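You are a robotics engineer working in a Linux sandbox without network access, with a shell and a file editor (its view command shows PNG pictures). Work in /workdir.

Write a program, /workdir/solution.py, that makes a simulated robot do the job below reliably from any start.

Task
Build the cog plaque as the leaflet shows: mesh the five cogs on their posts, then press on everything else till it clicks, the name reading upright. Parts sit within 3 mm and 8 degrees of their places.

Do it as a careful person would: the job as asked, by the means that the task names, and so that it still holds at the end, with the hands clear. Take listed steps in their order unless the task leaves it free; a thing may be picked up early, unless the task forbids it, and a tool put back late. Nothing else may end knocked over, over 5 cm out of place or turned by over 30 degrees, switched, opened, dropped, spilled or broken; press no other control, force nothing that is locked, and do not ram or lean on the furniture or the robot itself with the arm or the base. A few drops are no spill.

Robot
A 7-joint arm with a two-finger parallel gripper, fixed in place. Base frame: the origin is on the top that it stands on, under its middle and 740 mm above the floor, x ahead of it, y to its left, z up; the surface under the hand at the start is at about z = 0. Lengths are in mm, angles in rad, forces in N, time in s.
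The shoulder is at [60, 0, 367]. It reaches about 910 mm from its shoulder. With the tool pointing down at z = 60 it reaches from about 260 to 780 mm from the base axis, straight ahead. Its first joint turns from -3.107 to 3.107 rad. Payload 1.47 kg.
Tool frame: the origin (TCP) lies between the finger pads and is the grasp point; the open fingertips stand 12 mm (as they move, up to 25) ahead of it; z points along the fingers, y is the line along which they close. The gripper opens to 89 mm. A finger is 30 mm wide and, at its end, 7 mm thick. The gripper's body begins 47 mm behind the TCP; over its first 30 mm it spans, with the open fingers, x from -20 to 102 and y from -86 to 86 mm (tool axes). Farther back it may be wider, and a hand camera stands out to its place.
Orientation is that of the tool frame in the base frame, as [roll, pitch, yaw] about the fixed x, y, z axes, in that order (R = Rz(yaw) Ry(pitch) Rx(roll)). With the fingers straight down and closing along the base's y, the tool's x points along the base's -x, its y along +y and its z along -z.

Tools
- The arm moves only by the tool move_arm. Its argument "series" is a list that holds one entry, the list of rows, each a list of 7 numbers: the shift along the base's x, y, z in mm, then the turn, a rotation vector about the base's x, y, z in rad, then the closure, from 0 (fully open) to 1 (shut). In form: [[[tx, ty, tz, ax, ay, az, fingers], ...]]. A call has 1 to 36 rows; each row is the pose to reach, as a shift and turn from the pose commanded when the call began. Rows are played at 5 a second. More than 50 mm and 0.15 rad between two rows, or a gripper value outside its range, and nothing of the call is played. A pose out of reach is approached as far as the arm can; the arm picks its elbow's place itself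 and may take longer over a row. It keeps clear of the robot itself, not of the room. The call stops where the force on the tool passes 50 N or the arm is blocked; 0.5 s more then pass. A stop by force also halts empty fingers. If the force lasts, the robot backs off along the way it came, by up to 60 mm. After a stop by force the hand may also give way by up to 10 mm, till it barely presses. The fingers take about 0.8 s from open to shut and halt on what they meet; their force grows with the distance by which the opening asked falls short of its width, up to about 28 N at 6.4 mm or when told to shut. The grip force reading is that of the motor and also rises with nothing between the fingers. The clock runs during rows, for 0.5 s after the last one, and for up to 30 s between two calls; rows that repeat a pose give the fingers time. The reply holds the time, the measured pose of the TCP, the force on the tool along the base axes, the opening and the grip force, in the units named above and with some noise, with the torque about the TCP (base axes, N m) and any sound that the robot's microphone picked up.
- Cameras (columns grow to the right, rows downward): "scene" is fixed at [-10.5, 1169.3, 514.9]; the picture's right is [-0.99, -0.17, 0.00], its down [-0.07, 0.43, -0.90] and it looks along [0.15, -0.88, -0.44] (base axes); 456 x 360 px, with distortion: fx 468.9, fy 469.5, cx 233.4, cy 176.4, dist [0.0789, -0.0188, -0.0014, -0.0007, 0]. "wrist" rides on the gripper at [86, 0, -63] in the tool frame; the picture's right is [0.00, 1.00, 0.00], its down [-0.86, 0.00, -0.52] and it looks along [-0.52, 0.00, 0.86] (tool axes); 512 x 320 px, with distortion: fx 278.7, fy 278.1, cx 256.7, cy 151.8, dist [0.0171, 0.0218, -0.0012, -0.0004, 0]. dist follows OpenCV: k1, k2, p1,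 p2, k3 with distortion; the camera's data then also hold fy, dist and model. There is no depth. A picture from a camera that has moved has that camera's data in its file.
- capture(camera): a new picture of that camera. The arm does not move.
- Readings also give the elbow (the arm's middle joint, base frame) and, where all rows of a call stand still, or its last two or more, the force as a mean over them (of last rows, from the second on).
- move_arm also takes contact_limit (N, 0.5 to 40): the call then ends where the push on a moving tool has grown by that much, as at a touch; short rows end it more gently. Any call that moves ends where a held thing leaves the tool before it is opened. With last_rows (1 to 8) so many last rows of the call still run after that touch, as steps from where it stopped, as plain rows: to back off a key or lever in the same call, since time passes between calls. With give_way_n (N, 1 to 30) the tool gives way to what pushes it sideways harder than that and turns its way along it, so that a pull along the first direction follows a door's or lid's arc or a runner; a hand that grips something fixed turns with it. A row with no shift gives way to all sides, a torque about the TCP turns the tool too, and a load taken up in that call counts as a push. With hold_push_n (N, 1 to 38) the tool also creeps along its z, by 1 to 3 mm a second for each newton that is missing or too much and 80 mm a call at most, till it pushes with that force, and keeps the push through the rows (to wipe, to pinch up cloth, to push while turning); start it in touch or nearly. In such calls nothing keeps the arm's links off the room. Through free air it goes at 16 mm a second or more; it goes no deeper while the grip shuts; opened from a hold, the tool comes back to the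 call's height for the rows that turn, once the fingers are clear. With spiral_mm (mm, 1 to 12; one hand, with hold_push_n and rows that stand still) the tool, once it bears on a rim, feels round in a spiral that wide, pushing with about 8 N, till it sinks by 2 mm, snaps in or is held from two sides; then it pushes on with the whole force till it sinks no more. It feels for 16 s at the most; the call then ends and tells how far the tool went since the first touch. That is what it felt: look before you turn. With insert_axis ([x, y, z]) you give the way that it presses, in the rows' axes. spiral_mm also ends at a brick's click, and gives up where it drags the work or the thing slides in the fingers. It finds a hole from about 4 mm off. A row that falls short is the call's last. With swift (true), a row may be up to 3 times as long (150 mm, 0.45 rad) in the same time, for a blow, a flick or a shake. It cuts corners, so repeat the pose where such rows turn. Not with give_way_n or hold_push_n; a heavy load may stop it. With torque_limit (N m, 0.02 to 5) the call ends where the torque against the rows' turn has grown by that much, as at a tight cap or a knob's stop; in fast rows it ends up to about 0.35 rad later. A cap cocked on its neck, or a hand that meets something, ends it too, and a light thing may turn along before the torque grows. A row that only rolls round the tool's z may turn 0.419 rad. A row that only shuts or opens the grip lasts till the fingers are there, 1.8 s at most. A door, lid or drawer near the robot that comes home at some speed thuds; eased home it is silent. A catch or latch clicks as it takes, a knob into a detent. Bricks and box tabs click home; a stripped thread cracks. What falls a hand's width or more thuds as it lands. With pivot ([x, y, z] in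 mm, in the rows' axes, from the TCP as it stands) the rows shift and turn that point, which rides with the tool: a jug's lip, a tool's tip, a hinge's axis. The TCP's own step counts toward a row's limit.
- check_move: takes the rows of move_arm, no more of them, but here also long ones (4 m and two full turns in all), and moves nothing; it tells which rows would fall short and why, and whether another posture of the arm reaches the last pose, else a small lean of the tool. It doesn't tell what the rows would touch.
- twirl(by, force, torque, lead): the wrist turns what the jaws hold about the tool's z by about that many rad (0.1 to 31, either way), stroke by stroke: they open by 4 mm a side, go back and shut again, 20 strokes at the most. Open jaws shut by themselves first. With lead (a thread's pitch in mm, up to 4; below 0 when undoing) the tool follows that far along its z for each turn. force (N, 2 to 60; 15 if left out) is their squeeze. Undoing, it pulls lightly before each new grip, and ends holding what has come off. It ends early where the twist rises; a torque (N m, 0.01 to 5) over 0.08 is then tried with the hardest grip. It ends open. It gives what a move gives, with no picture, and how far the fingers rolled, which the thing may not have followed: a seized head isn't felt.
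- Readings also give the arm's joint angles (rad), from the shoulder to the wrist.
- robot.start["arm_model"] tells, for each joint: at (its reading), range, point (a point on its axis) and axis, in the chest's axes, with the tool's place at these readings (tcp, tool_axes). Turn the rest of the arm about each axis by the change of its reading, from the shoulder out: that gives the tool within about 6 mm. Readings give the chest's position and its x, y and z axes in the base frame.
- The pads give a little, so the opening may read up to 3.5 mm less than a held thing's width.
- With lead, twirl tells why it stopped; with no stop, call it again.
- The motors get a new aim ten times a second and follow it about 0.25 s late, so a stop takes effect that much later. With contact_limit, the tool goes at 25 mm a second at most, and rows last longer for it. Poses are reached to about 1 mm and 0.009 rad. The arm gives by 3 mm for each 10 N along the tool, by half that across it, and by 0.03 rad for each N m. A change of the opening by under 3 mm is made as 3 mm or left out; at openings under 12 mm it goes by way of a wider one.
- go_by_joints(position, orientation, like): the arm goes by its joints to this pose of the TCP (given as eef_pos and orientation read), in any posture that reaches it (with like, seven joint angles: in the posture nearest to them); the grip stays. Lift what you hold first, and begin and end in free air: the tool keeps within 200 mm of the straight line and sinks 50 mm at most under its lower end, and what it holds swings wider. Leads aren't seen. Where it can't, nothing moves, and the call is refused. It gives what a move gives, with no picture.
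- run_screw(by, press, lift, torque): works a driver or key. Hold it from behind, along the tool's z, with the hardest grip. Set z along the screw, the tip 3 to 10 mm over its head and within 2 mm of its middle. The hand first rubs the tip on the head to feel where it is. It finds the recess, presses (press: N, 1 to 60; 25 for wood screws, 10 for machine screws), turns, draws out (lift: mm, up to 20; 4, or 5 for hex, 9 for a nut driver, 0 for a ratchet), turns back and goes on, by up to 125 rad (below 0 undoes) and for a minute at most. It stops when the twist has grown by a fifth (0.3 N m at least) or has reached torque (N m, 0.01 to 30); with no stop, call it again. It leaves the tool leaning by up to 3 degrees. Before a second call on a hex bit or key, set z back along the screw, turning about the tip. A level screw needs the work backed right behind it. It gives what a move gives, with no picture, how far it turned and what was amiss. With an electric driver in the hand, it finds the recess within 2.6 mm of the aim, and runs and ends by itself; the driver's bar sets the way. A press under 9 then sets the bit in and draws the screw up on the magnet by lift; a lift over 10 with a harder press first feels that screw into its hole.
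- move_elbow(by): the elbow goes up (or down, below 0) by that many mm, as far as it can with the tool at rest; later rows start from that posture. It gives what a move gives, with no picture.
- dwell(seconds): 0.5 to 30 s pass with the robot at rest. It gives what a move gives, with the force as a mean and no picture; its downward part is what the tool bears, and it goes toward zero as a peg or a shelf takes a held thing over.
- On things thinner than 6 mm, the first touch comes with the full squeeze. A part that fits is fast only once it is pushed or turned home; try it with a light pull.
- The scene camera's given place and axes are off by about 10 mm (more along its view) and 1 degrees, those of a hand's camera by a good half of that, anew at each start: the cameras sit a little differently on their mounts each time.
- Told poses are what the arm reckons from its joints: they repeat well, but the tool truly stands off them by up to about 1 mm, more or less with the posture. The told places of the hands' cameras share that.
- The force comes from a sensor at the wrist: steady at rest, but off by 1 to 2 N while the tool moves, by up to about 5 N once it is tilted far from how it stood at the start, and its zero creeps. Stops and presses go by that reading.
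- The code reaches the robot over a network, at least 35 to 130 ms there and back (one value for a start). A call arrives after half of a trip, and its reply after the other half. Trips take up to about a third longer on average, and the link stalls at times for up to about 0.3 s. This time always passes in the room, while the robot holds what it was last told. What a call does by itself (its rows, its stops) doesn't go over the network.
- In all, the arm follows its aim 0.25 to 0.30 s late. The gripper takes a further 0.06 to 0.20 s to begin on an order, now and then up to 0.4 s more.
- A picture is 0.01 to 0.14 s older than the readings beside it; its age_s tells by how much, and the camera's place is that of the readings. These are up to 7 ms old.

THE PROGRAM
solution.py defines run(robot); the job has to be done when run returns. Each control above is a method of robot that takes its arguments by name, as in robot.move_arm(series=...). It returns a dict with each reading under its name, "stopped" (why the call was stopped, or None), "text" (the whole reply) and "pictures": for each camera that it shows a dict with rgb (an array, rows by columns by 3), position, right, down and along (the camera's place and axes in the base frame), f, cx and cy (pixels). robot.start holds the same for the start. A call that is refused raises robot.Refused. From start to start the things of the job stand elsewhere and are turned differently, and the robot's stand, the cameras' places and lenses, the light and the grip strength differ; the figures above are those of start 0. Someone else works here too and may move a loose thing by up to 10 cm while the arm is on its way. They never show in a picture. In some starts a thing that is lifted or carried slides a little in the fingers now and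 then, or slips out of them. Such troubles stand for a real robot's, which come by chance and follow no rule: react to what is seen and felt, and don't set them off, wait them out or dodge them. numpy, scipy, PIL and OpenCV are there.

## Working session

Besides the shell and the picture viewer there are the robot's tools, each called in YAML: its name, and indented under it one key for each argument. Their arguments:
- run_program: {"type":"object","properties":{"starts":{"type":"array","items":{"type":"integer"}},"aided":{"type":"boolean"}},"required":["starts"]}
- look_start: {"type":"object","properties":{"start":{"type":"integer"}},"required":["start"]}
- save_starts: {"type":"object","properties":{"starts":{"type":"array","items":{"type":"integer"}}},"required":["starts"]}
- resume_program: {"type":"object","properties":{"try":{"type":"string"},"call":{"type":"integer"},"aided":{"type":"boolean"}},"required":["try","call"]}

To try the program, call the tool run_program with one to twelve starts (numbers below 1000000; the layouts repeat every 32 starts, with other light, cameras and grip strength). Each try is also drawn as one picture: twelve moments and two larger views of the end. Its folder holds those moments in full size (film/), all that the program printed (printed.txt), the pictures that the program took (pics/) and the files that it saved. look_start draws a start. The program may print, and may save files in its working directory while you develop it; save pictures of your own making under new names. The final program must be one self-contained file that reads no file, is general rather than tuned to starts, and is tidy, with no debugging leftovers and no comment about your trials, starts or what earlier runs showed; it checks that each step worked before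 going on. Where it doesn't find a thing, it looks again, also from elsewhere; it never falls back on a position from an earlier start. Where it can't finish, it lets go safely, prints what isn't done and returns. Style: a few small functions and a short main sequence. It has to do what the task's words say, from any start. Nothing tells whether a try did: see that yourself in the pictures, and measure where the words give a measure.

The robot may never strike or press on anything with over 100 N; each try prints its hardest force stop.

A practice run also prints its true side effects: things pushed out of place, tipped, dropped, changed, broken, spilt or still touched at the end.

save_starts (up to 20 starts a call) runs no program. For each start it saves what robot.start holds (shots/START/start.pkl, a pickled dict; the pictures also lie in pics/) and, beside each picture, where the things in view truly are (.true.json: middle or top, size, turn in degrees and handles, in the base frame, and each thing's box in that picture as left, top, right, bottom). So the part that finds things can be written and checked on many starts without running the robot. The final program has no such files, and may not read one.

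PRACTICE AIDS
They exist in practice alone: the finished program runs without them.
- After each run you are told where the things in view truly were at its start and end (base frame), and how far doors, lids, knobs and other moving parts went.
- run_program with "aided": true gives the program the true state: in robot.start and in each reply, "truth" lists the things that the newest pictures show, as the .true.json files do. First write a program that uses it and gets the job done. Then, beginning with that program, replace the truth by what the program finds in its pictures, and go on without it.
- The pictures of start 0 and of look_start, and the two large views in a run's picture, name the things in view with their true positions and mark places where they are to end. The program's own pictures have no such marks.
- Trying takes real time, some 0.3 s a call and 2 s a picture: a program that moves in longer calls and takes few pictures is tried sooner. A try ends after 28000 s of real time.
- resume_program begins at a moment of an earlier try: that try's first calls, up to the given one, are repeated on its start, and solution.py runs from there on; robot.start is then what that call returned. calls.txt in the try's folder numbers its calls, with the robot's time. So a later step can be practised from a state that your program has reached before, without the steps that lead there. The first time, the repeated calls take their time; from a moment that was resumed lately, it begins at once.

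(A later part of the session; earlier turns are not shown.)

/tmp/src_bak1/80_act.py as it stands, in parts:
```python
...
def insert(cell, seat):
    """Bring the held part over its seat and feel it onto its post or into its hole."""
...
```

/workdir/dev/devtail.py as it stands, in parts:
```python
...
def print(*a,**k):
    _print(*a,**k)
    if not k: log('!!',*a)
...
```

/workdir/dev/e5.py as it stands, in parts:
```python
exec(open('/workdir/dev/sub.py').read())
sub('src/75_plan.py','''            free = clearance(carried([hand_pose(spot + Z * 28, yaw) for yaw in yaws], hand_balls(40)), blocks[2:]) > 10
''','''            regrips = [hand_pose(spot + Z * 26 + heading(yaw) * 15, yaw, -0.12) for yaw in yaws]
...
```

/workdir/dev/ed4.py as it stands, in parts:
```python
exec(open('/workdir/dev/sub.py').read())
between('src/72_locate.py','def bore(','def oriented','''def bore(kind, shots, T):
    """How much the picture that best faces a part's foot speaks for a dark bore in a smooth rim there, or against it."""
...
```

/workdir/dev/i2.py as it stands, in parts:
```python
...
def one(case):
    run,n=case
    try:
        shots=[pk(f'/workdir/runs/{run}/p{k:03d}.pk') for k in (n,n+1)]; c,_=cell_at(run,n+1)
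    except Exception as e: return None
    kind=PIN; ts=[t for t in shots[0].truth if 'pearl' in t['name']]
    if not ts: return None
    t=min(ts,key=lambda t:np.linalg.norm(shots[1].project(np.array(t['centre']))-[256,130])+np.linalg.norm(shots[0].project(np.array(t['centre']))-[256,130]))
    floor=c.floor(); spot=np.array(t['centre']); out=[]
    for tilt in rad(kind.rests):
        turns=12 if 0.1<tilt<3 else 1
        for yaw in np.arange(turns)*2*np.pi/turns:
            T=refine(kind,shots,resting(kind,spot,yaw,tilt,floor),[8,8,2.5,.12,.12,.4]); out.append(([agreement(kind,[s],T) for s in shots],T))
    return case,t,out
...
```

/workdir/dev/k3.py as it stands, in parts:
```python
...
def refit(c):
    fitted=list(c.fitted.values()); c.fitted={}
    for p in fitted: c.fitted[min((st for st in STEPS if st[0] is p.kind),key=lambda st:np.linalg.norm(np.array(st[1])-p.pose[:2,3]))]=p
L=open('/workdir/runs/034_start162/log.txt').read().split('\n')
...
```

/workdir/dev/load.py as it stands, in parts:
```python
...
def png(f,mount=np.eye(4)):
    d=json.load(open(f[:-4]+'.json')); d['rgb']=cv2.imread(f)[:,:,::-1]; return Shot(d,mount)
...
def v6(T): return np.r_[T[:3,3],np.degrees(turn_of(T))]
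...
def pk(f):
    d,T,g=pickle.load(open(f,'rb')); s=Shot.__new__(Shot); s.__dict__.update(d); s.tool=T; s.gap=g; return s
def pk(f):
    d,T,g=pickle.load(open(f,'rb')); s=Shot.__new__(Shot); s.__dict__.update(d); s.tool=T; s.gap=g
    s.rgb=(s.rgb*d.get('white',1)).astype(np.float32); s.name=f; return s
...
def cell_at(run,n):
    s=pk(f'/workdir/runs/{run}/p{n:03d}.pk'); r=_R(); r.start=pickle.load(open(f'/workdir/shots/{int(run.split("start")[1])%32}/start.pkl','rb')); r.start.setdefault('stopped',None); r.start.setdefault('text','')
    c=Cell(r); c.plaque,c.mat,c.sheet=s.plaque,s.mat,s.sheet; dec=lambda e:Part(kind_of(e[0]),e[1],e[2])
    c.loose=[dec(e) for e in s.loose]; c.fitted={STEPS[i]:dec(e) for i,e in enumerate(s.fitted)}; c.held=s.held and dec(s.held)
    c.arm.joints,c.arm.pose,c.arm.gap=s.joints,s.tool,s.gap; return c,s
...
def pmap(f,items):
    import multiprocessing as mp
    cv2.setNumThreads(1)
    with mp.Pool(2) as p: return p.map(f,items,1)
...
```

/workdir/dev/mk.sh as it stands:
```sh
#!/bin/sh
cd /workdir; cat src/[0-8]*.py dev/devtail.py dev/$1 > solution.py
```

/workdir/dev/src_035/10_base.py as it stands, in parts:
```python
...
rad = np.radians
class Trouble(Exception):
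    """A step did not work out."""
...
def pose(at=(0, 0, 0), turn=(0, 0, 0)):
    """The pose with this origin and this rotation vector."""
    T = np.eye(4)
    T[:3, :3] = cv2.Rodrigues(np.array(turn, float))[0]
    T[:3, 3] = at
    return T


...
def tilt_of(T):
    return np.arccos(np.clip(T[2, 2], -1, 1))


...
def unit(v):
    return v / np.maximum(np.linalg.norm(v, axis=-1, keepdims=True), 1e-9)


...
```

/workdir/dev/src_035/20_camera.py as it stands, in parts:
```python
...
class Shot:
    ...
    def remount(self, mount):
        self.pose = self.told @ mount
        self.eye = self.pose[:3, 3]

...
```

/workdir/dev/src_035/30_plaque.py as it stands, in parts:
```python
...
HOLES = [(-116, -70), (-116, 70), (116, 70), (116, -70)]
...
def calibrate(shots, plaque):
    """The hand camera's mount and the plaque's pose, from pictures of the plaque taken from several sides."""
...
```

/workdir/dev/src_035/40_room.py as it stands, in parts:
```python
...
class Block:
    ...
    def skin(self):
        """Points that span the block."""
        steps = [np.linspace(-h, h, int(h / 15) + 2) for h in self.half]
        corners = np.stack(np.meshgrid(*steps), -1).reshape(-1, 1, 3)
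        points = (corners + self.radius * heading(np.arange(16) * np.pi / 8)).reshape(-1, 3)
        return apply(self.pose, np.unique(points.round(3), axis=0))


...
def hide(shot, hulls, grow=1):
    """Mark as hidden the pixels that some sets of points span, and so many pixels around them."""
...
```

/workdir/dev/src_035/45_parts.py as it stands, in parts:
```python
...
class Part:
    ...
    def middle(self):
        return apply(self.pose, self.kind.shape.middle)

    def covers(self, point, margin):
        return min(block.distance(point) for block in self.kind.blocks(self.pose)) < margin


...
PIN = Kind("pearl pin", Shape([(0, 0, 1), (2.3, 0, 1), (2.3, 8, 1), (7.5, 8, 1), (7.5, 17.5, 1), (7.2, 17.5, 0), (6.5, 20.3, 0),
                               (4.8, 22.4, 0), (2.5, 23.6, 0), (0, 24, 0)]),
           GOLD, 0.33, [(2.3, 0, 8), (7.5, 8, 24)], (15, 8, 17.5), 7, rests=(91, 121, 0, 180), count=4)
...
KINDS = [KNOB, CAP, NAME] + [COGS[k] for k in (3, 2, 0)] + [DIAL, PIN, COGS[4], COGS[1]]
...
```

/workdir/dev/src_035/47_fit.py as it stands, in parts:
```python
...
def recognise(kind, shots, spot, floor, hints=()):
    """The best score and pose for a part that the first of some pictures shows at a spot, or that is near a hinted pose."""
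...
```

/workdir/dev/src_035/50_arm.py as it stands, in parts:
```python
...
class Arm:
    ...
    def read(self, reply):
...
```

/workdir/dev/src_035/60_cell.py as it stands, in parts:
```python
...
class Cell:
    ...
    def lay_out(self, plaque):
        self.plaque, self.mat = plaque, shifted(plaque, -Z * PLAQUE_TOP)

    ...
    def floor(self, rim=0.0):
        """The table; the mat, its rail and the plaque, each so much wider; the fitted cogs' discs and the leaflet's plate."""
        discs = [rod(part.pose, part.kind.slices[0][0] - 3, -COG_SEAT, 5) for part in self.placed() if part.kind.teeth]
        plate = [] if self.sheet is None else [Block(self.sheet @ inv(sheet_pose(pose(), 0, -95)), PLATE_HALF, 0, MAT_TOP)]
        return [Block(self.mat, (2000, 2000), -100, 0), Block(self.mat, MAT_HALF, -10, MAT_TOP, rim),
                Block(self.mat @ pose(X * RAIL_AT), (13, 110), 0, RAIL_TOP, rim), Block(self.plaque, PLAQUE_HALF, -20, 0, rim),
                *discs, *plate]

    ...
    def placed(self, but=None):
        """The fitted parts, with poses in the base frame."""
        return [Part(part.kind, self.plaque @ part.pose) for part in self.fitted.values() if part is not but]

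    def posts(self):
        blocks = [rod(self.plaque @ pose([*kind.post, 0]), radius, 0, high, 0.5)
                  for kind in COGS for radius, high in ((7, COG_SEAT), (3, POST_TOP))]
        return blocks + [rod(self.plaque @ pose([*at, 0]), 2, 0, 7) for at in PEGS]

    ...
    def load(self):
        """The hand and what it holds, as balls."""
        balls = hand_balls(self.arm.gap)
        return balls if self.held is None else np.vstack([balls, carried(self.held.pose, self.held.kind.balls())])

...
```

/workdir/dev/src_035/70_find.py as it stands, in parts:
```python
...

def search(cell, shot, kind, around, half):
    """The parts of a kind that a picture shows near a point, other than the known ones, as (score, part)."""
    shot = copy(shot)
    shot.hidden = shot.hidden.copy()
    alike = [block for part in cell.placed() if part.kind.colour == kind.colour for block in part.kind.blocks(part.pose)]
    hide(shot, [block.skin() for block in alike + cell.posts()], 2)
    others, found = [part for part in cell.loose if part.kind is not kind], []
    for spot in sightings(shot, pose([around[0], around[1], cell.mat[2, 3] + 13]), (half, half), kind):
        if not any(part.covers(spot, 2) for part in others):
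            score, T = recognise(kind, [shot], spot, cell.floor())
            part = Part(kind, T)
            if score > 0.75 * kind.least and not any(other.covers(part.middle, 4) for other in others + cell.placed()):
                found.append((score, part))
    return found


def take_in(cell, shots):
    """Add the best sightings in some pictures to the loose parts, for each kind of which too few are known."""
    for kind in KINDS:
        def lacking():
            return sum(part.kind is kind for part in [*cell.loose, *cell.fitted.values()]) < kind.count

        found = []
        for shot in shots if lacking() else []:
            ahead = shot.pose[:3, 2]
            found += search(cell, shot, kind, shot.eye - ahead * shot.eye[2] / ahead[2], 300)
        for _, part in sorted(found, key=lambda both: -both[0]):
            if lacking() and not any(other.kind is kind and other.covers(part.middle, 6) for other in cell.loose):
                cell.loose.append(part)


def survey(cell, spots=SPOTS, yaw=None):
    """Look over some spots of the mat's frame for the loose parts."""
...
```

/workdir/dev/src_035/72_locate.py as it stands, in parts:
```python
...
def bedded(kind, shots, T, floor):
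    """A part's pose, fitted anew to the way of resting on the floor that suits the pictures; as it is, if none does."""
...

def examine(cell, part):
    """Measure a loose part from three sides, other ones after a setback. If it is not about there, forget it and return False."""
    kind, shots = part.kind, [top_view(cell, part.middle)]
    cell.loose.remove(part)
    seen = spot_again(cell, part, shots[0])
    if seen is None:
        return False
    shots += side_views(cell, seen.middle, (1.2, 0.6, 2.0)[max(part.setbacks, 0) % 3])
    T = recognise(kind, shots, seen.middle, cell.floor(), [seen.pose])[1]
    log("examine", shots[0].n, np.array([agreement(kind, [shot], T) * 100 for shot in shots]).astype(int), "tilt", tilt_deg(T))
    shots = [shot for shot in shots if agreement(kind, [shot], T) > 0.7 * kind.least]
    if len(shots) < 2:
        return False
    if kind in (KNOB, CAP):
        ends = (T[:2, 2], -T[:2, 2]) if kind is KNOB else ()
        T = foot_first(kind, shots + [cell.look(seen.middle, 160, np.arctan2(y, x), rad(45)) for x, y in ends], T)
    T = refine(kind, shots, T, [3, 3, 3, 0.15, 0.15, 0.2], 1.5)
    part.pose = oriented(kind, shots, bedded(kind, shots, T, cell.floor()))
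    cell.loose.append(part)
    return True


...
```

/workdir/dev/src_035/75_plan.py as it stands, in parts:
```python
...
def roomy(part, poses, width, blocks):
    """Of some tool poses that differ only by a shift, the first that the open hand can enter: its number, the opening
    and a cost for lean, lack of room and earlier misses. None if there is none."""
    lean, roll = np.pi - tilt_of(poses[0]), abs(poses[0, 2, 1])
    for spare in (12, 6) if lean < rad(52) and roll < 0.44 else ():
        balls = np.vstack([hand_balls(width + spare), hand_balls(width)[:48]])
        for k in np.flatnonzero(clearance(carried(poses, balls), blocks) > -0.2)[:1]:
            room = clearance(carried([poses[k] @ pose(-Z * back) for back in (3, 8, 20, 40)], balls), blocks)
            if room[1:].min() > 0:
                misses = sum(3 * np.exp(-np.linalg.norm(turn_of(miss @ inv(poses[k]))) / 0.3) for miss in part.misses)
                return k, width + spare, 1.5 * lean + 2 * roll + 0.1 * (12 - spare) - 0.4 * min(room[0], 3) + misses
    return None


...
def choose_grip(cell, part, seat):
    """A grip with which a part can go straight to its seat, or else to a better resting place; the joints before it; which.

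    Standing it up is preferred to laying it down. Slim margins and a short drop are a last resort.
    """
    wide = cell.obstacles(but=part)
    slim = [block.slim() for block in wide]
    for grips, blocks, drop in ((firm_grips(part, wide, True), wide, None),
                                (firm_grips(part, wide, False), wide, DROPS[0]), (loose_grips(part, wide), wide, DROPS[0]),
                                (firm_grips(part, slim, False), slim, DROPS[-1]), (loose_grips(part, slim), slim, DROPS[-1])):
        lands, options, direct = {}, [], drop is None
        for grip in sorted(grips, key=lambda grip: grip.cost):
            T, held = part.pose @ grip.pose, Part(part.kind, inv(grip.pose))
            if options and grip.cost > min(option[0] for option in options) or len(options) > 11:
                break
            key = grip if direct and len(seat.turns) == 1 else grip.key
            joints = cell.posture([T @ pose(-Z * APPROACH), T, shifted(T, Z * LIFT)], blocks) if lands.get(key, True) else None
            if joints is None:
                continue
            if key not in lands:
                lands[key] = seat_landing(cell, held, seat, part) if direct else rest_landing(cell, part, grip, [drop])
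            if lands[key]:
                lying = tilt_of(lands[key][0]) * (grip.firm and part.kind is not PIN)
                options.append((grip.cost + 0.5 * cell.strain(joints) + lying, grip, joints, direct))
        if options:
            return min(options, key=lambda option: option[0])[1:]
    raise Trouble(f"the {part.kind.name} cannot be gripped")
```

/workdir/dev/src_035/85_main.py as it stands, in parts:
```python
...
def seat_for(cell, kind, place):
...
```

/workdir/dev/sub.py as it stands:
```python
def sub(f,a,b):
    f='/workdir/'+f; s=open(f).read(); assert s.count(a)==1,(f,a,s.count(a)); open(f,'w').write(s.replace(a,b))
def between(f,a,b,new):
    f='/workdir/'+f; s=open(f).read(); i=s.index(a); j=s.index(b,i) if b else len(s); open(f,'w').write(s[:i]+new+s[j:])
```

```bash
cd /workdir && cat dev/k4.py; cat dev/k3.py; ls runs | sed 's/_start.*//' | uniq -c | tail -16; du -sh runs; df -h . | tail -1
```

```text
exec(open('/workdir/dev/k3.py').read().split("if __name__")[0])
def log(*a): pass
cases=[]
for f in sorted(glob.glob('/workdir/runs/0[23][0-9]_*/log.txt')):
    run=f.split('/')[-2]
    if int(run[:3]) not in (29,31,32,34): continue
    L=open(f).read().split('\n'); step=None; k=0
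    for i,l in enumerate(L):
        if l.startswith('== '): step=l
        if l.startswith('at ') and (' stage ' in l) and L[i+1].startswith('last look'):
            k+=1
            if k<=3: cases.append((run,int(L[i+1].split()[2]),step,l))
def f(case):
    run,n,step,l=case
    c,s=cell_at(run,n); refit(c); m=re.match(r'== (.*) \((.*)\)',step); kind=kind_of(m[1]); place=eval(m[2])
    at=np.array(l[4:l.index(']')].split(),float); part=min(c.loose,key=lambda p:np.linalg.norm(p.middle-at))
    globals()['read_turn']=lambda *a:0
    seat=seat_for(c,kind,place); hist=[]; part.setbacks=0
    for it in range(3):
        part.setbacks+=1
        try: g,j,d=choose_grip(c,part,seat)
        except Trouble as e: hist.append('NONE'); break
        if d: hist.append('ok'); break
        part.setbacks-=2; r=rest_landing(c,part,g,DROPS); part.pose=laid(kind,r[0],c.floor()); hist.append(str(apply(inv(c.mat),part.middle)[:2].round())+str(tilt_deg(r[0])))
    return run,n,kind.name,place,hist
R=pmap(f,cases); print(len(R),sum(r[4][-1]=='ok' and len(r[4])<=2 for r in R))
for r in R:
    if r[4][-1]!='ok' or len(r[4])>2: print(*r)
exec(open('/workdir/dev/load.py').read())
import re
def refit(c):
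    fitted=list(c.fitted.values()); c.fitted={}
    for p in fitted: c.fitted[min((st for st in STEPS if st[0] is p.kind),key=lambda st:np.linalg.norm(np.array(st[1])-p.pose[:2,3]))]=p
L=open('/workdir/runs/034_start162/log.txt').read().split('\n')
if __name__=='__main__':
  for line,hole in ((117,0),(146,1)):
    n=int(L[line-1].split()[2]); c,s=cell_at('034_start162',n); refit(c)
    part=min(c.loose,key=lambda p:np.linalg.norm(p.middle[:2]-(235,-358))); wide=c.obstacles(but=part); seat=seat_for(c,PIN,HOLES[hole])
    print(n,'axis',part.pose[:3,2],'mat',apply(inv(c.mat),part.middle),inv(c.mat)[:3,:3]@part.pose[:3,2])
    for g in sorted(firm_grips(part,wide,True),key=lambda g:g.cost):
        T=part.pose@g.pose; print('  ',np.degrees(g.key),round(g.cost,1),'x',T[:3,0],c.posture([T@pose(-Z*APPROACH),T,shifted(T,Z*LIFT)],wide) is not None,seat_landing(c,Part(PIN,inv(g.pose)),seat,part) is not None)
    for pitch in rad([66,74,78,84]):
        places,costs=pad_places(PIN,pitch,True); down=-part.pose[2,:3]; T=part.pose@pose(turn=Z*(np.arctan2(down[1],down[0])+YAWS))[None] if 0 else None
        for a in np.arctan2(down[1],down[0])+YAWS:
            P=part.pose@pose(turn=Z*a)@places
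            if np.pi-tilt_of(P[0])<rad(30) and abs(P[0,2,1])<0.1:
                r=rooms(carried(P[:1],hand_balls(21)),wide)[:,0]; print('   pitch',np.degrees(pitch),'tight',[(k,round(r[k],1)) for k in np.argsort(r)[:3]])
     12 021
     12 022
      6 023
      1 024
     12 025
      1 026
      1 027
     12 028
     12 029
      1 030
     12 031
     12 032
     12 033
      6 034
     12 035
     12 036
13G	runs
/dev/vda        252G   15G   67G  18% /
```

```bash
cd /workdir && cat > /tmp/e1.py <<'EOF'
import sys; sys.path.insert(0,'/workdir/dev')
from sub import *
sub('src/70_find.py','''def search(cell, shot, kind, around, half):
    """The parts of a kind that a picture shows near a point, other than the known ones, as (score, part)."""
    shot = copy(shot)
    shot.hidden = shot.hidden.copy()
    alike = [block for part in cell.placed() if part.kind.colour == kind.colour for block in part.kind.blocks(part.pose)]
    hide(shot, [block.skin() for block in alike + cell.posts()], 2)
''','''def search(cell, shot, kind, around, half, known=()):
    """The parts of a kind that a picture shows near a point, other than the fitted and the known ones, as (score, part)."""
    shot = copy(shot)
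    shot.hidden = shot.hidden.copy()
    alike = [part for part in cell.placed() if part.kind.colour == kind.colour]
    blocks = [block for part in [*alike, *known] for block in part.kind.blocks(part.pose)]
    hide(shot, [block.skin() for block in blocks + cell.posts()], 2)
''')
sub('src/72_locate.py','''def examine(cell, part):''','''def note_neighbours(cell, part, shots):
    """Add to the loose parts those that the close pictures of a part show beside it, where none was known."""
    for kind in KINDS:
        if sum(other.kind is kind for other in [part, *cell.fitted.values()]) < kind.count:
            for _, seen in search(cell, shots[0], kind, part.middle, 75, cell.loose):
                if not any(other.covers(seen.middle, 4) for other in cell.loose):
                    score, seen.pose = recognise(kind, shots, seen.middle, cell.floor(), [seen.pose])
                    log("neighbour", shots[0].n, kind.name, round(score / kind.least, 2), seen.middle, err(kind, seen.pose))
                    if score > kind.least:
                        cell.loose.append(seen)


def examine(cell, part):''')
sub('src/72_locate.py','''    cell.loose.append(part)
    return True
''','''    cell.loose.append(part)
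    note_neighbours(cell, part, shots)
    return True
''')
EOF
python3 /tmp/e1.py; sed -n 1,40p runs/035_start134/log.txt
```

```text
bearings 44.9 [ 0.8  0.2 17.3  0.2 -0.6  0.6] [278.7 274.9  20.   -0.   -0.  -90.1] True
survey 80.6 17
== brass cog (-67.5, 8.5) 80.6
examine 18 [64 60 59] tilt 0
bedded [(0.48, 0), (0.6, 0)]
at [348.9 474.8  14.7] tilt 0 yaw -90.0 key [   0.  -170.4] [-0.   0.  32.7] 16 28 direct err [-0.1 -0.2 -0.3] tilt 0/0 yaw -90/-90
last look 21 0.56 [ 0.1 -0.1  0.2] err [ 0.1 -0.3 -0.1] tilt 0/0 yaw -90/-90
short 0.2 shut t 136.1 [348.7 474.8  39.3] F [-0.3 -0.2  0.3] gap 14.8 25.0 
in hand 22 [55] [ 0.2  0.3 -0. ] [0.1 0.  0. ] err [ 0.2 -0.8  0.1] tilt 0/0 yaw -90/-90
marks [0.4 0.5 0.4 0.5 0.1 0.1 0.3 0.4 0.5 0.2]
engage beside 2.2 above -0.4 [  1.2  -1.9 -24.4   0.4   0.5  -0.2] t 154.9 [284.8 340.7  57.6] F [0.2 0.2 3.2] gap 14.8 25.1 ['the tool went since the first touch: [-2.0, -1.0, 0.0]', 'stopped in row 3: it sank and bears again, or is held from two sides; the commanded pose is now the measured one']
in seat 23 [55 44] [ 1.1 -1.8  0.2 -0.  -0.1  0.2] err [0.5 0.3 0.7] tilt 0/0 yaw -90/-90
== steel cog (-24.6, 33) 158.9
examine 24 [57 39 47] tilt 1
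bedded [(0.35, 1), (0.48, 0)]
at [262.9 529.7  14.4] tilt 0 yaw 35.9 key [   0.  -170.4] [-0.  -0.  32.7] 16 28 direct err [-0.1 -0.3 -0.6] tilt 0/0 yaw 36/-108
last look 27 0.52 [-0.4 -0.2  0. ] err [-0.4 -0.5 -0.5] tilt 0/0 yaw 36/-108
short 1.2 shut t 181.6 [262.4 528.9  39.8] F [-0.3 -0.5  0.3] gap 15.9 24.4 
in hand 28 [44] [ 0.1  0.4 -0.2] [ 0.   1.5 -0.3] err [-0.  -0.6 -0.7] tilt 2/0 yaw 94/-49
marks [0.2 2.7 0.6 1.2 1.  0.8 0.7 1.7 1.9]
engage beside 1.9 above -0.9 [ -1.    1.6 -24.9  -0.2  -0.1   0.3] t 196.7 [310.4 299.   57.9] F [-0.6 -0.6  2.3] gap 15.9 25.6 ['the tool went since the first touch: [-2.1, -1.9, -24.2]', 'stopped in row 3: it sank and bears again, or is held from two sides; the commanded pose is now the measured one']
in seat 29 [45 42] [-0.4  1.2  0.2  0.   0.   1.2] err [ 0.6 -0.1  0.6] tilt 0/0 yaw 96/-48
== copper cog (6.8, 5) 200.3
examine 30 [47 56 54] tilt 0
bedded [(0.4, 0), (0.51, 0)]
at [348.6 620.8  14.6] tilt 0 yaw 7.6 key [   0.  -170.4] [ 0.  -0.  32.7] 16 28 direct err [-0.4 -0.2 -0.4] tilt 0/0 yaw 8/-141
last look 33 0.53 [ 0.4 -0.1  0.3] err [ 0.1 -0.3 -0.1] tilt 0/0 yaw 8/-141
short -0.3 shut t 224.4 [349.  621.3  38.8] F [ 0.1 -0.5 -0.2] gap 15.1 25.0 
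in hand 34 [51] [-0.2  0.2  0. ] [-0.2 -0.4 -0.3] err [-0.2  0.   0.5] tilt 0/0 yaw 51/-97
marks [0.7 0.5 1.1 0.8 0.7 1.9 1.9 1.5]
engage beside 1.2 above -0.3 [ -0.5   1.  -24.3  -0.3  -0.4  -0.2] t 242.5 [282.  268.2  56.9] F [-0.5 -0.4  2.5] gap 14.8 25.4 ['the tool went since the first touch: [-0.6, 0.3, 0.0]', 'stopped in row 3: it sank and bears again, or is held from two sides; the commanded pose is now the measured one']
in seat 35 [55 53] [-0.2  0.8  0.4  0.1  0.2 -4.4] err [1.  0.4 0.8] tilt 0/0 yaw 47/-101
== teal cog (42.3, 31.8) 246.1
examine 36 [50 55 55] tilt 0
bedded [(0.4, 0), (0.51, 0)]
at [256.9 464.8  14.8] tilt 0 yaw 9.0 key [   0.  -170.4] [ 0.  -0.  32.7] 16 28 direct err [-0.1 -0.2 -0.2] tilt 0/0 yaw 9/-21
last look 39 0.51 [ 0.1 -0.1  0.1] err [ 0.1 -0.3 -0.1] tilt 0/0 yaw 9/-21
short 0.4 shut t 267.7 [256.4 464.6  39.5] F [ 0.  -0.6 -0.2] gap 15.9 24.9 
in hand 40 [56] [-0.   0.4 -0.1] [-0.   1.2  0.4] err [ 0.2 -0.5 -0.1] tilt 1/0 yaw 120/90
marks [1.  0.6]
```

```bash
cd /workdir && cat > dev/n1.py <<'EOF'
exec(open('/workdir/dev/k3.py').read().split("if __name__")[0])
OUT=[]
def log(*a): OUT.append(a)
cases=[]
for f in sorted(glob.glob('/workdir/runs/03[45]_*/log.txt')):
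    run=f.split('/')[-2]; L=open(f).read().split('\n'); n=None
    for i,l in enumerate(L):
        if l.startswith('examine'): n=int(l.split()[1])
        if l.startswith('at ') and L[i+1].startswith('last look'): cases.append((run,n,int(L[i+1].split()[2]),l))
cases=cases[int(sys.argv[2])::int(sys.argv[1])]
def f(case):
    run,n,m,l=case
    c,s=cell_at(run,m); refit(c)
    at=np.array(l[4:l.index(']')].split(),float); part=min(c.loose,key=lambda p:np.linalg.norm(p.middle-at))
    shots=[pk(f'/workdir/runs/{run}/p{k:03d}.pk') for k in range(n,min(n+3,m))]
    known=list(c.loose); OUT.clear(); t=time.time(); note_neighbours(c,part,shots); dt=time.time()-t
    A=[(o[2],o[3],o[4].round()) for o in OUT]
    c.loose=[part]; OUT.clear(); note_neighbours(c,part,shots)
    near=[(round(np.linalg.norm(p.middle-part.middle)),p.kind.name,[(q.kind.name,round(np.linalg.norm(q.middle-p.middle))) for q in c.loose[1:] if np.linalg.norm(q.middle-p.middle)<20]) for p in known if p is not part and np.linalg.norm(p.middle-part.middle)<65]
    return run,n,part.kind.name,dt,A,near
R=pmap(f,cases); print(len(R),np.mean([r[3] for r in R]),np.max([r[3] for r in R]))
for r in R:
    if any(a[1]>0.85 for a in r[4]): print('FP',*r[:3],r[4])
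N=[(r[0],r[1],r[2],x) for r in R for x in r[5]]; print(len(N),sum(any(q[0]==x[3][1] for q in x[3][2]) for x in N))
for x in N:
    if [q[0] for q in x[3][2]]!=[x[3][1]]: print(x)
EOF
time python3 dev/n1.py 2 0
```

```text
222 0.4933739524703842 4.165262222290039
30 24
('034_start152', 83, 'pearl pin', (55, 'name plate', []))
('035_start135', 94, 'pearl pin', (59, 'pearl pin', []))
('035_start139', 50, 'crank knob', (49, 'pearl pin', []))
('035_start185', 54, 'crank knob', (54, 'rose cap', []))
('035_start185', 54, 'crank knob', (59, 'pearl pin', []))
('035_start185', 71, 'rose cap', (56, 'rose cap', []))
real	2m36.728s
user	4m56.898s
sys	0m0.559s
```

```bash
cd /workdir && cat > /tmp/e2.py <<'EOF'
import sys; sys.path.insert(0,'/workdir/dev')
from sub import *
between('src/72_locate.py','def note_neighbours','def examine','''def note_neighbours(cell, part, shots):
    """Add to the loose parts those that the close pictures of a part show beside it, where none was known."""
    kinds = [kind for kind in KINDS if sum(other.kind is kind for other in [part, *cell.fitted.values()]) < kind.count]
    for shot, kind in product(shots, kinds):
        for _, seen in search(cell, shot, kind, part.middle, 65, cell.loose):
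            score, seen.pose = recognise(kind, shots, seen.middle, cell.floor(), [seen.pose])
            log("neighbour", shots[0].n, kind.name, round(score / kind.least, 2), seen.middle, err(kind, seen.pose))
            if score > kind.least and not any(other.covers(seen.middle, 4) for other in cell.loose + cell.placed()):
                cell.loose.append(seen)


''')
EOF
python3 /tmp/e2.py; time python3 dev/n1.py 3 1
```

```text
148 1.2057771586083077 11.001837730407715
FP 034_start132 58 rose cap [('pearl pin', np.float64(1.47), array([343.,  28.,  14.])), ('pearl pin', np.float64(1.47), array([343.,  28.,  14.]))]
FP 034_start152 48 rose cap [('pearl pin', np.float64(1.65), array([ 293., -213.,   14.]))]
FP 034_start152 112 name plate [('crank knob', np.float64(1.73), array([ 295., -110.,   12.]))]
FP 034_start162 48 rose cap [('pearl pin', np.float64(1.38), array([ 140., -335.,   13.])), ('pearl pin', np.float64(0.52), array([  96., -383.,   32.]))]
FP 035_start194 70 rose cap [('pearl pin', np.float64(1.63), array([ 139., -335.,   13.])), ('pearl pin', np.float64(0.51), array([  92., -373.,   26.])), ('pearl pin', np.float64(1.62), array([ 139., -335.,   13.]))]
20 17
('035_start137', 67, 'rose cap', (58, 'dial', [('pearl pin', 10)]))
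('035_start185', 54, 'crank knob', (54, 'rose cap', []))
('035_start185', 54, 'crank knob', (59, 'pearl pin', []))
real	3m38.856s
user	6m48.465s
sys	0m0.427s
```

```bash
cd /workdir && cat > dev/n2.py <<'EOF'
src=open('/workdir/dev/n1.py').read().split('R=pmap')[0]; sys_argv=['',1,0]
import sys; sys.argv=['','1','0']; exec(src)
for case in cases:
    if (case[0],case[1]) in [('035_start137',67),('035_start185',54),('034_start132',58),('034_start152',48),('034_start152',112),('034_start162',48)]:
        r=f(case); s=pk(f'/workdir/runs/{case[0]}/p{case[1]:03d}.pk'); print(case[:2],r[2]); print('  B',[(o[2],float(o[3]),o[4].round()) for o in OUT]); 
        print('  truth',[(t['name'],t['centre']) for t in s.truth if 'pin' in t['name'] or 'knob' in t['name'] or 'dial' in t['name']])
        print('  known',[(e[0],e[1][:3,3].round()) for e in s.loose if e[0] in('pearl pin','crank knob')])
EOF
python3 dev/n2.py
```

```text
('034_start132', 58) rose cap
  B [('pearl pin', 1.46, array([343.,  28.,  14.]))]
  truth [('pink rose cap', [287.0, 392.0, 51.0]), ('pink rose cap', [311.0, 350.0, 51.0]), ('pink rose cap', [137.0, 504.0, 12.0]), ('pink rose cap', [393.0, 62.0, 15.0]), ('pink rose cap', [70.0, 442.0, 9.0]), ('pearl pin', [343.0, 28.0, 14.0]), ('pearl pin', [260.0, 25.0, 14.0]), ('pearl pin', [320.0, -63.0, 8.0]), ('pearl pin', [407.0, -69.0, 7.0]), ('crank knob', [345.0, -77.0, 6.0]), ('clock dial', [304.0, 140.0, 11.0])]
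  known [('crank knob', array([362., -71.,   1.])), ('pearl pin', array([355.,  23.,   8.])), ('pearl pin', array([255.,  15.,  11.])), ('pearl pin', array([323., -58.,  18.])), ('pearl pin', array([400., -78.,   5.]))]
('034_start152', 48) rose cap
  B [('pearl pin', 1.64, array([ 293., -213.,   14.])), ('dial', 0.43, array([ 319., -216.,   21.]))]
  truth [('pink rose cap', [633.0, 362.0, 15.0]), ('pink rose cap', [345.0, -11.0, 15.0]), ('pink rose cap', [388.0, 230.0, 9.0]), ('pink rose cap', [326.0, -245.0, 15.0]), ('pink rose cap', [373.0, 177.0, 9.0]), ('pearl pin', [317.0, -50.0, 14.0]), ('pearl pin', [356.0, -148.0, 14.0]), ('pearl pin', [293.0, -214.0, 14.0]), ('crank knob', [295.0, -110.0, 12.0]), ('clock dial', [392.0, -57.0, 11.0])]
  known [('crank knob', array([281., -97.,   7.])), ('pearl pin', array([ 286., -224.,   10.])), ('pearl pin', array([ 538., -179.,    6.])), ('pearl pin', array([325., -41.,  10.])), ('pearl pin', array([ 345., -142.,   11.]))]
('034_start152', 112) name plate
  B [('crank knob', 1.73, array([ 295., -110.,   12.])), ('crank knob', 1.74, array([ 295., -110.,   12.]))]
  truth [('pink rose cap', [538.0, 97.0, 51.0]), ('pink rose cap', [497.0, 95.0, 51.0]), ('pink rose cap', [490.0, 52.0, 51.0]), ('pink rose cap', [550.0, 145.0, 51.0]), ('pink rose cap', [449.0, 42.0, 51.0]), ('pearl pin', [629.0, 135.0, 23.0]), ('pearl pin', [366.0, 71.0, 23.0]), ('crank knob', [295.0, -110.0, 12.0]), ('clock dial', [415.0, 95.0, 25.0])]
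  known [('crank knob', array([281., -97.,   7.]))]
('034_start162', 48) rose cap
  B [('pearl pin', 1.38, array([ 140., -335.,   14.])), ('pearl pin', 0.52, array([  96., -383.,   32.]))]
  truth [('pink rose cap', [561.0, -77.0, 9.0]), ('pink rose cap', [343.0, -396.0, 15.0]), ('pink rose cap', [500.0, -157.0, 15.0]), ('pink rose cap', [122.0, -388.0, 15.0]), ('pink rose cap', [458.0, -157.0, 15.0]), ('pearl pin', [139.0, -336.0, 14.0]), ('pearl pin', [104.0, -465.0, 8.0]), ('pearl pin', [53.0, -288.0, 14.0]), ('pearl pin', [161.0, -292.0, 14.0]), ('crank knob', [55.0, -219.0, 12.0]), ('clock dial', [204.0, -281.0, 11.0])]
  known [('crank knob', array([  56., -206.,    7.])), ('pearl pin', array([ 132., -346.,    9.])), ('pearl pin', array([ 101., -457.,   18.])), ('pearl pin', array([ 154., -282.,   10.])), ('pearl pin', array([  61., -278.,   12.]))]
('035_start137', 67) rose cap
  B [('pearl pin', 1.09, array([ 232., -323.,    9.])), ('pearl pin', 0.9, array([ 242., -317.,    9.])), ('pearl pin', 0.92, array([ 224., -318.,    9.]))]
  truth [('pink rose cap', [689.0, -213.0, 15.0]), ('pink rose cap', [230.0, -371.0, 15.0]), ('pink rose cap', [543.0, -67.0, 9.0]), ('pink rose cap', [129.0, -306.0, 15.0]), ('pink rose cap', [639.0, -41.0, 9.0]), ('pearl pin', [113.0, -212.0, 14.0]), ('pearl pin', [30.0, -265.0, 7.0]), ('pearl pin', [182.0, -451.0, 7.0]), ('pearl pin', [107.0, -383.0, 14.0]), ('crank knob', [468.0, -287.0, 48.0]), ('clock dial', [233.0, -314.0, 11.0])]
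  known [('pearl pin', array([ 184., -462.,    4.])), ('pearl pin', array([  29., -254.,    4.])), ('pearl pin', array([ 111., -224.,   12.])), ('pearl pin', array([ 106., -377.,   24.]))]
('035_start185', 54) crank knob
  B [('rose cap', 0.79, array([370., -92.,  16.])), ('pearl pin', 1.13, array([336., -24.,  13.])), ('rose cap', 0.91, array([370., -92.,  17.])), ('pearl pin', 0.86, array([281., -36.,  13.])), ('pearl pin', 0.99, array([249., -70.,  23.])), ('rose cap', 0.78, array([370., -92.,  16.])), ('pearl pin', 0.85, array([281., -36.,  13.])), ('pearl pin', 0.98, array([249., -70.,  23.]))]
  truth [('pink rose cap', [134.0, 526.0, 9.0]), ('pink rose cap', [407.0, 189.0, 15.0]), ('pink rose cap', [88.0, 490.0, 9.0]), ('pink rose cap', [370.0, -91.0, 16.0]), ('pink rose cap', [152.0, 474.0, 15.0]), ('pearl pin', [336.0, -23.0, 14.0]), ('pearl pin', [249.0, -70.0, 21.0]), ('pearl pin', [403.0, 4.0, 14.0]), ('pearl pin', [280.0, -36.0, 14.0]), ('crank knob', [314.0, -89.0, 12.0]), ('clock dial', [315.0, 60.0, 11.0])]
  known [('crank knob', array([332., -88.,  12.])), ('pearl pin', array([250., -71.,   9.])), ('pearl pin', array([272., -45.,  10.])), ('pearl pin', array([337., -10.,  14.])), ('pearl pin', array([409.,  -7.,  11.]))]
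```

```bash
cd /workdir && cat > /tmp/e3.py <<'EOF'
import sys; sys.path.insert(0,'/workdir/dev')
from sub import *
sub('src/72_locate.py','if score > kind.least and not any','if score > 0.85 * kind.least and not any')
sub('src/75_plan.py','''    and a cost for lean, lack of room and earlier misses. None if there is none."""
    lean, roll = np.pi - tilt_of(poses[0]), abs(poses[0, 2, 1])
    for spare in (12, 6) if lean < rad(52) and roll < 0.44 else ():
''','''    and a cost for lean, lack of room and earlier misses. None if there is none, or if closing this way has missed twice."""
    lean, roll = np.pi - tilt_of(poses[0]), abs(poses[0, 2, 1])
    alike = sum(abs(unit(miss[:2, 1]) @ unit(poses[0, :2, 1])) > np.cos(rad(12)) for miss in part.misses)
    for spare in (12, 6) if lean < rad(52) and roll < 0.44 and alike < 2 else ():
''')
sub('src/75_plan.py','''    raise Trouble(f"the {part.kind.name} cannot be gripped")
''','''    part.misses = ()
    raise Trouble(f"the {part.kind.name} cannot be gripped")
''')
EOF
python3 /tmp/e3.py; cat > dev/n3.py <<'EOF'
exec(open('/workdir/dev/k3.py').read().split("if __name__")[0])
# two pins side by side, rebuilt from the plain pictures of a run
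run='036_start157'; P=lambda n:png(f'/workdir/runs/{run}/pics/{n:03d}_wrist.png')
ns=sorted(int(os.path.basename(f).split('_')[0]) for f in glob.glob(f'/workdir/runs/{run}/pics/*_wrist.png')); print(ns[:12])
c,s=cell_at('035_start185',60); refit(c)
pl=pose([279,225,20],Z*-np.pi/2)
mount,pl=calibrate([P(n) for n in ns[2:8]],pl); print(v6(mount),v6(pl)); c.lay_out(pl); c.sheet=None
c.loose=[]; c.fitted={}
for grp in ((552,559,563),(578,585,590),(605,611,616)):
    shots=[P(n) for n in grp]
    for x in shots: x.remount(mount)
    sc,T=recognise(PIN,shots,np.array([257,-8,14.]),c.floor()); part=Part(PIN,bedded(PIN,shots,T,c.floor())); c.loose=[part]; print(sc,part.middle)
    note_neighbours(c,part,shots); print([(p.kind.name,p.middle.round()) for p in c.loose])
for p in c.loose:
    try:
        g,j,d=choose_grip(c,p,seat_for(c,PIN,HOLES[2])); print(p.middle,g.key,g.firm,d,g.opening,g.cost)
    except Trouble as e: print(e)
EOF
time python3 dev/n3.py
```

```text
[0, 5, 10, 17, 22, 26, 30, 34, 38, 43, 46, 50]
[ 0.59 -4.74 -4.   -0.43  0.23  0.62] [280.1  223.96  19.99  -0.    -0.   -90.51]
bedded [(0.28, 91), (0.41, 91), (0.24, 121)]
0.4119215602308699 [257.63  -8.91  13.47]Traceback (most recent call last):
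  File "/workdir/dev/n3.py", line 13, in <module>
    note_neighbours(c,part,shots); print([(p.kind.name,p.middle.round()) for p in c.loose])
    ~~~~~~~~~~~~~~~^^^^^^^^^^^^^^
  File "/workdir/src/72_locate.py", line 111, in note_neighbours
    log("neighbour", shots[0].n, kind.name, round(score / kind.least, 2), seen.middle, err(kind, seen.pose))
                     ^^^^^^^^^^
AttributeError: 'Shot' object has no attribute 'n'

real	0m7.073s
user	0m6.798s
sys	0m0.296s
```

```bash
cd /workdir && sed -i 's/^run=/Shot.n=0\nrun=/' dev/n3.py && time python3 dev/n3.py
```

```text
[0, 5, 10, 17, 22, 26, 30, 34, 38, 43, 46, 50]
[ 0.59 -4.74 -4.   -0.43  0.23  0.62] [280.1  223.96  19.99  -0.    -0.   -90.51]
bedded [(0.28, 91), (0.41, 91), (0.24, 121)]
0.4119215602308699 [257.63  -8.91  13.47]
neighbour 0 pearl pin 1.19 [275.31 -18.55  13.11] 
neighbour 0 name plate 1.66 [232.67  59.82  10.12] 
[('pearl pin', array([258.,  -9.,  13.])), ('pearl pin', array([275., -19.,  13.])), ('name plate', array([233.,  60.,  10.]))]
bedded [(0.26, 89), (0.38, 91), (0.21, 121)]
0.39384789838855316 [258.19  -8.69  13.47]
neighbour 0 name plate 1.49 [233.05  60.08  10.3 ] 
neighbour 0 pearl pin 1.19 [275.5  -17.05  12.77] 
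[('pearl pin', array([258.,  -9.,  13.])), ('name plate', array([233.,  60.,  10.])), ('pearl pin', array([275., -17.,  13.]))]
bedded [(0.28, 90), (0.41, 91), (0.26, 121)]
0.4132860565206296 [257.74  -8.94  13.65]
neighbour 0 name plate 2.28 [232.62  58.88  11.55] 
neighbour 0 pearl pin 1.18 [274.89 -17.26  13.56] 
[('pearl pin', array([258.,  -9.,  14.])), ('name plate', array([233.,  59.,  12.])), ('pearl pin', array([275., -17.,  14.]))]
[257.74  -8.94  13.65] (np.float64(5.8904862254808625), np.float64(-0.15707963267948966), np.float64(0.0)) False False 36.08556451154094 -3.893946568843189
[232.62  58.88  11.55] (np.float64(-0.27581483898341214), np.float64(-3.056012343705249)) True False 36 -3.3089965573195723
[274.89 -17.26  13.56] (np.float64(1.6215290889005323), np.float64(-1.6338443709687989)) True False 27 -1.103483800933494
real	0m36.681s
user	0m36.344s
sys	0m0.356s
```

```bash
cd /workdir && cat > dev/fin2.py <<'EOF'
import cv2,glob,sys,json,os,numpy as np
ims=[]
for d in sorted(glob.glob(f'/workdir/runs/{sys.argv[1]}_*'),key=lambda d:int(d.split('start')[1])):
    fs=sorted(glob.glob(d+'/pics/*_wrist.png'),key=lambda f:-int(os.path.basename(f).split('_')[0]))
    f=next(f for f in fs if json.load(open(f[:-4]+'.json'))['position'][2]>215)
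    im=np.ascontiguousarray(cv2.imread(f)[10:290,40:472]); cv2.putText(im,d.split('/')[-1]+' '+os.path.basename(f),(4,14),0,.5,(0,255,255)); ims.append(im)
while len(ims)%4: ims.append(ims[0]*0)
cv2.imwrite('/workdir/pics/fin.png',np.vstack([np.hstack(ims[i:i+4]) for i in range(0,len(ims),4)]))
EOF
python3 dev/fin2.py 036; sh dev/mk.sh none.py
```

```text
(no output)
```

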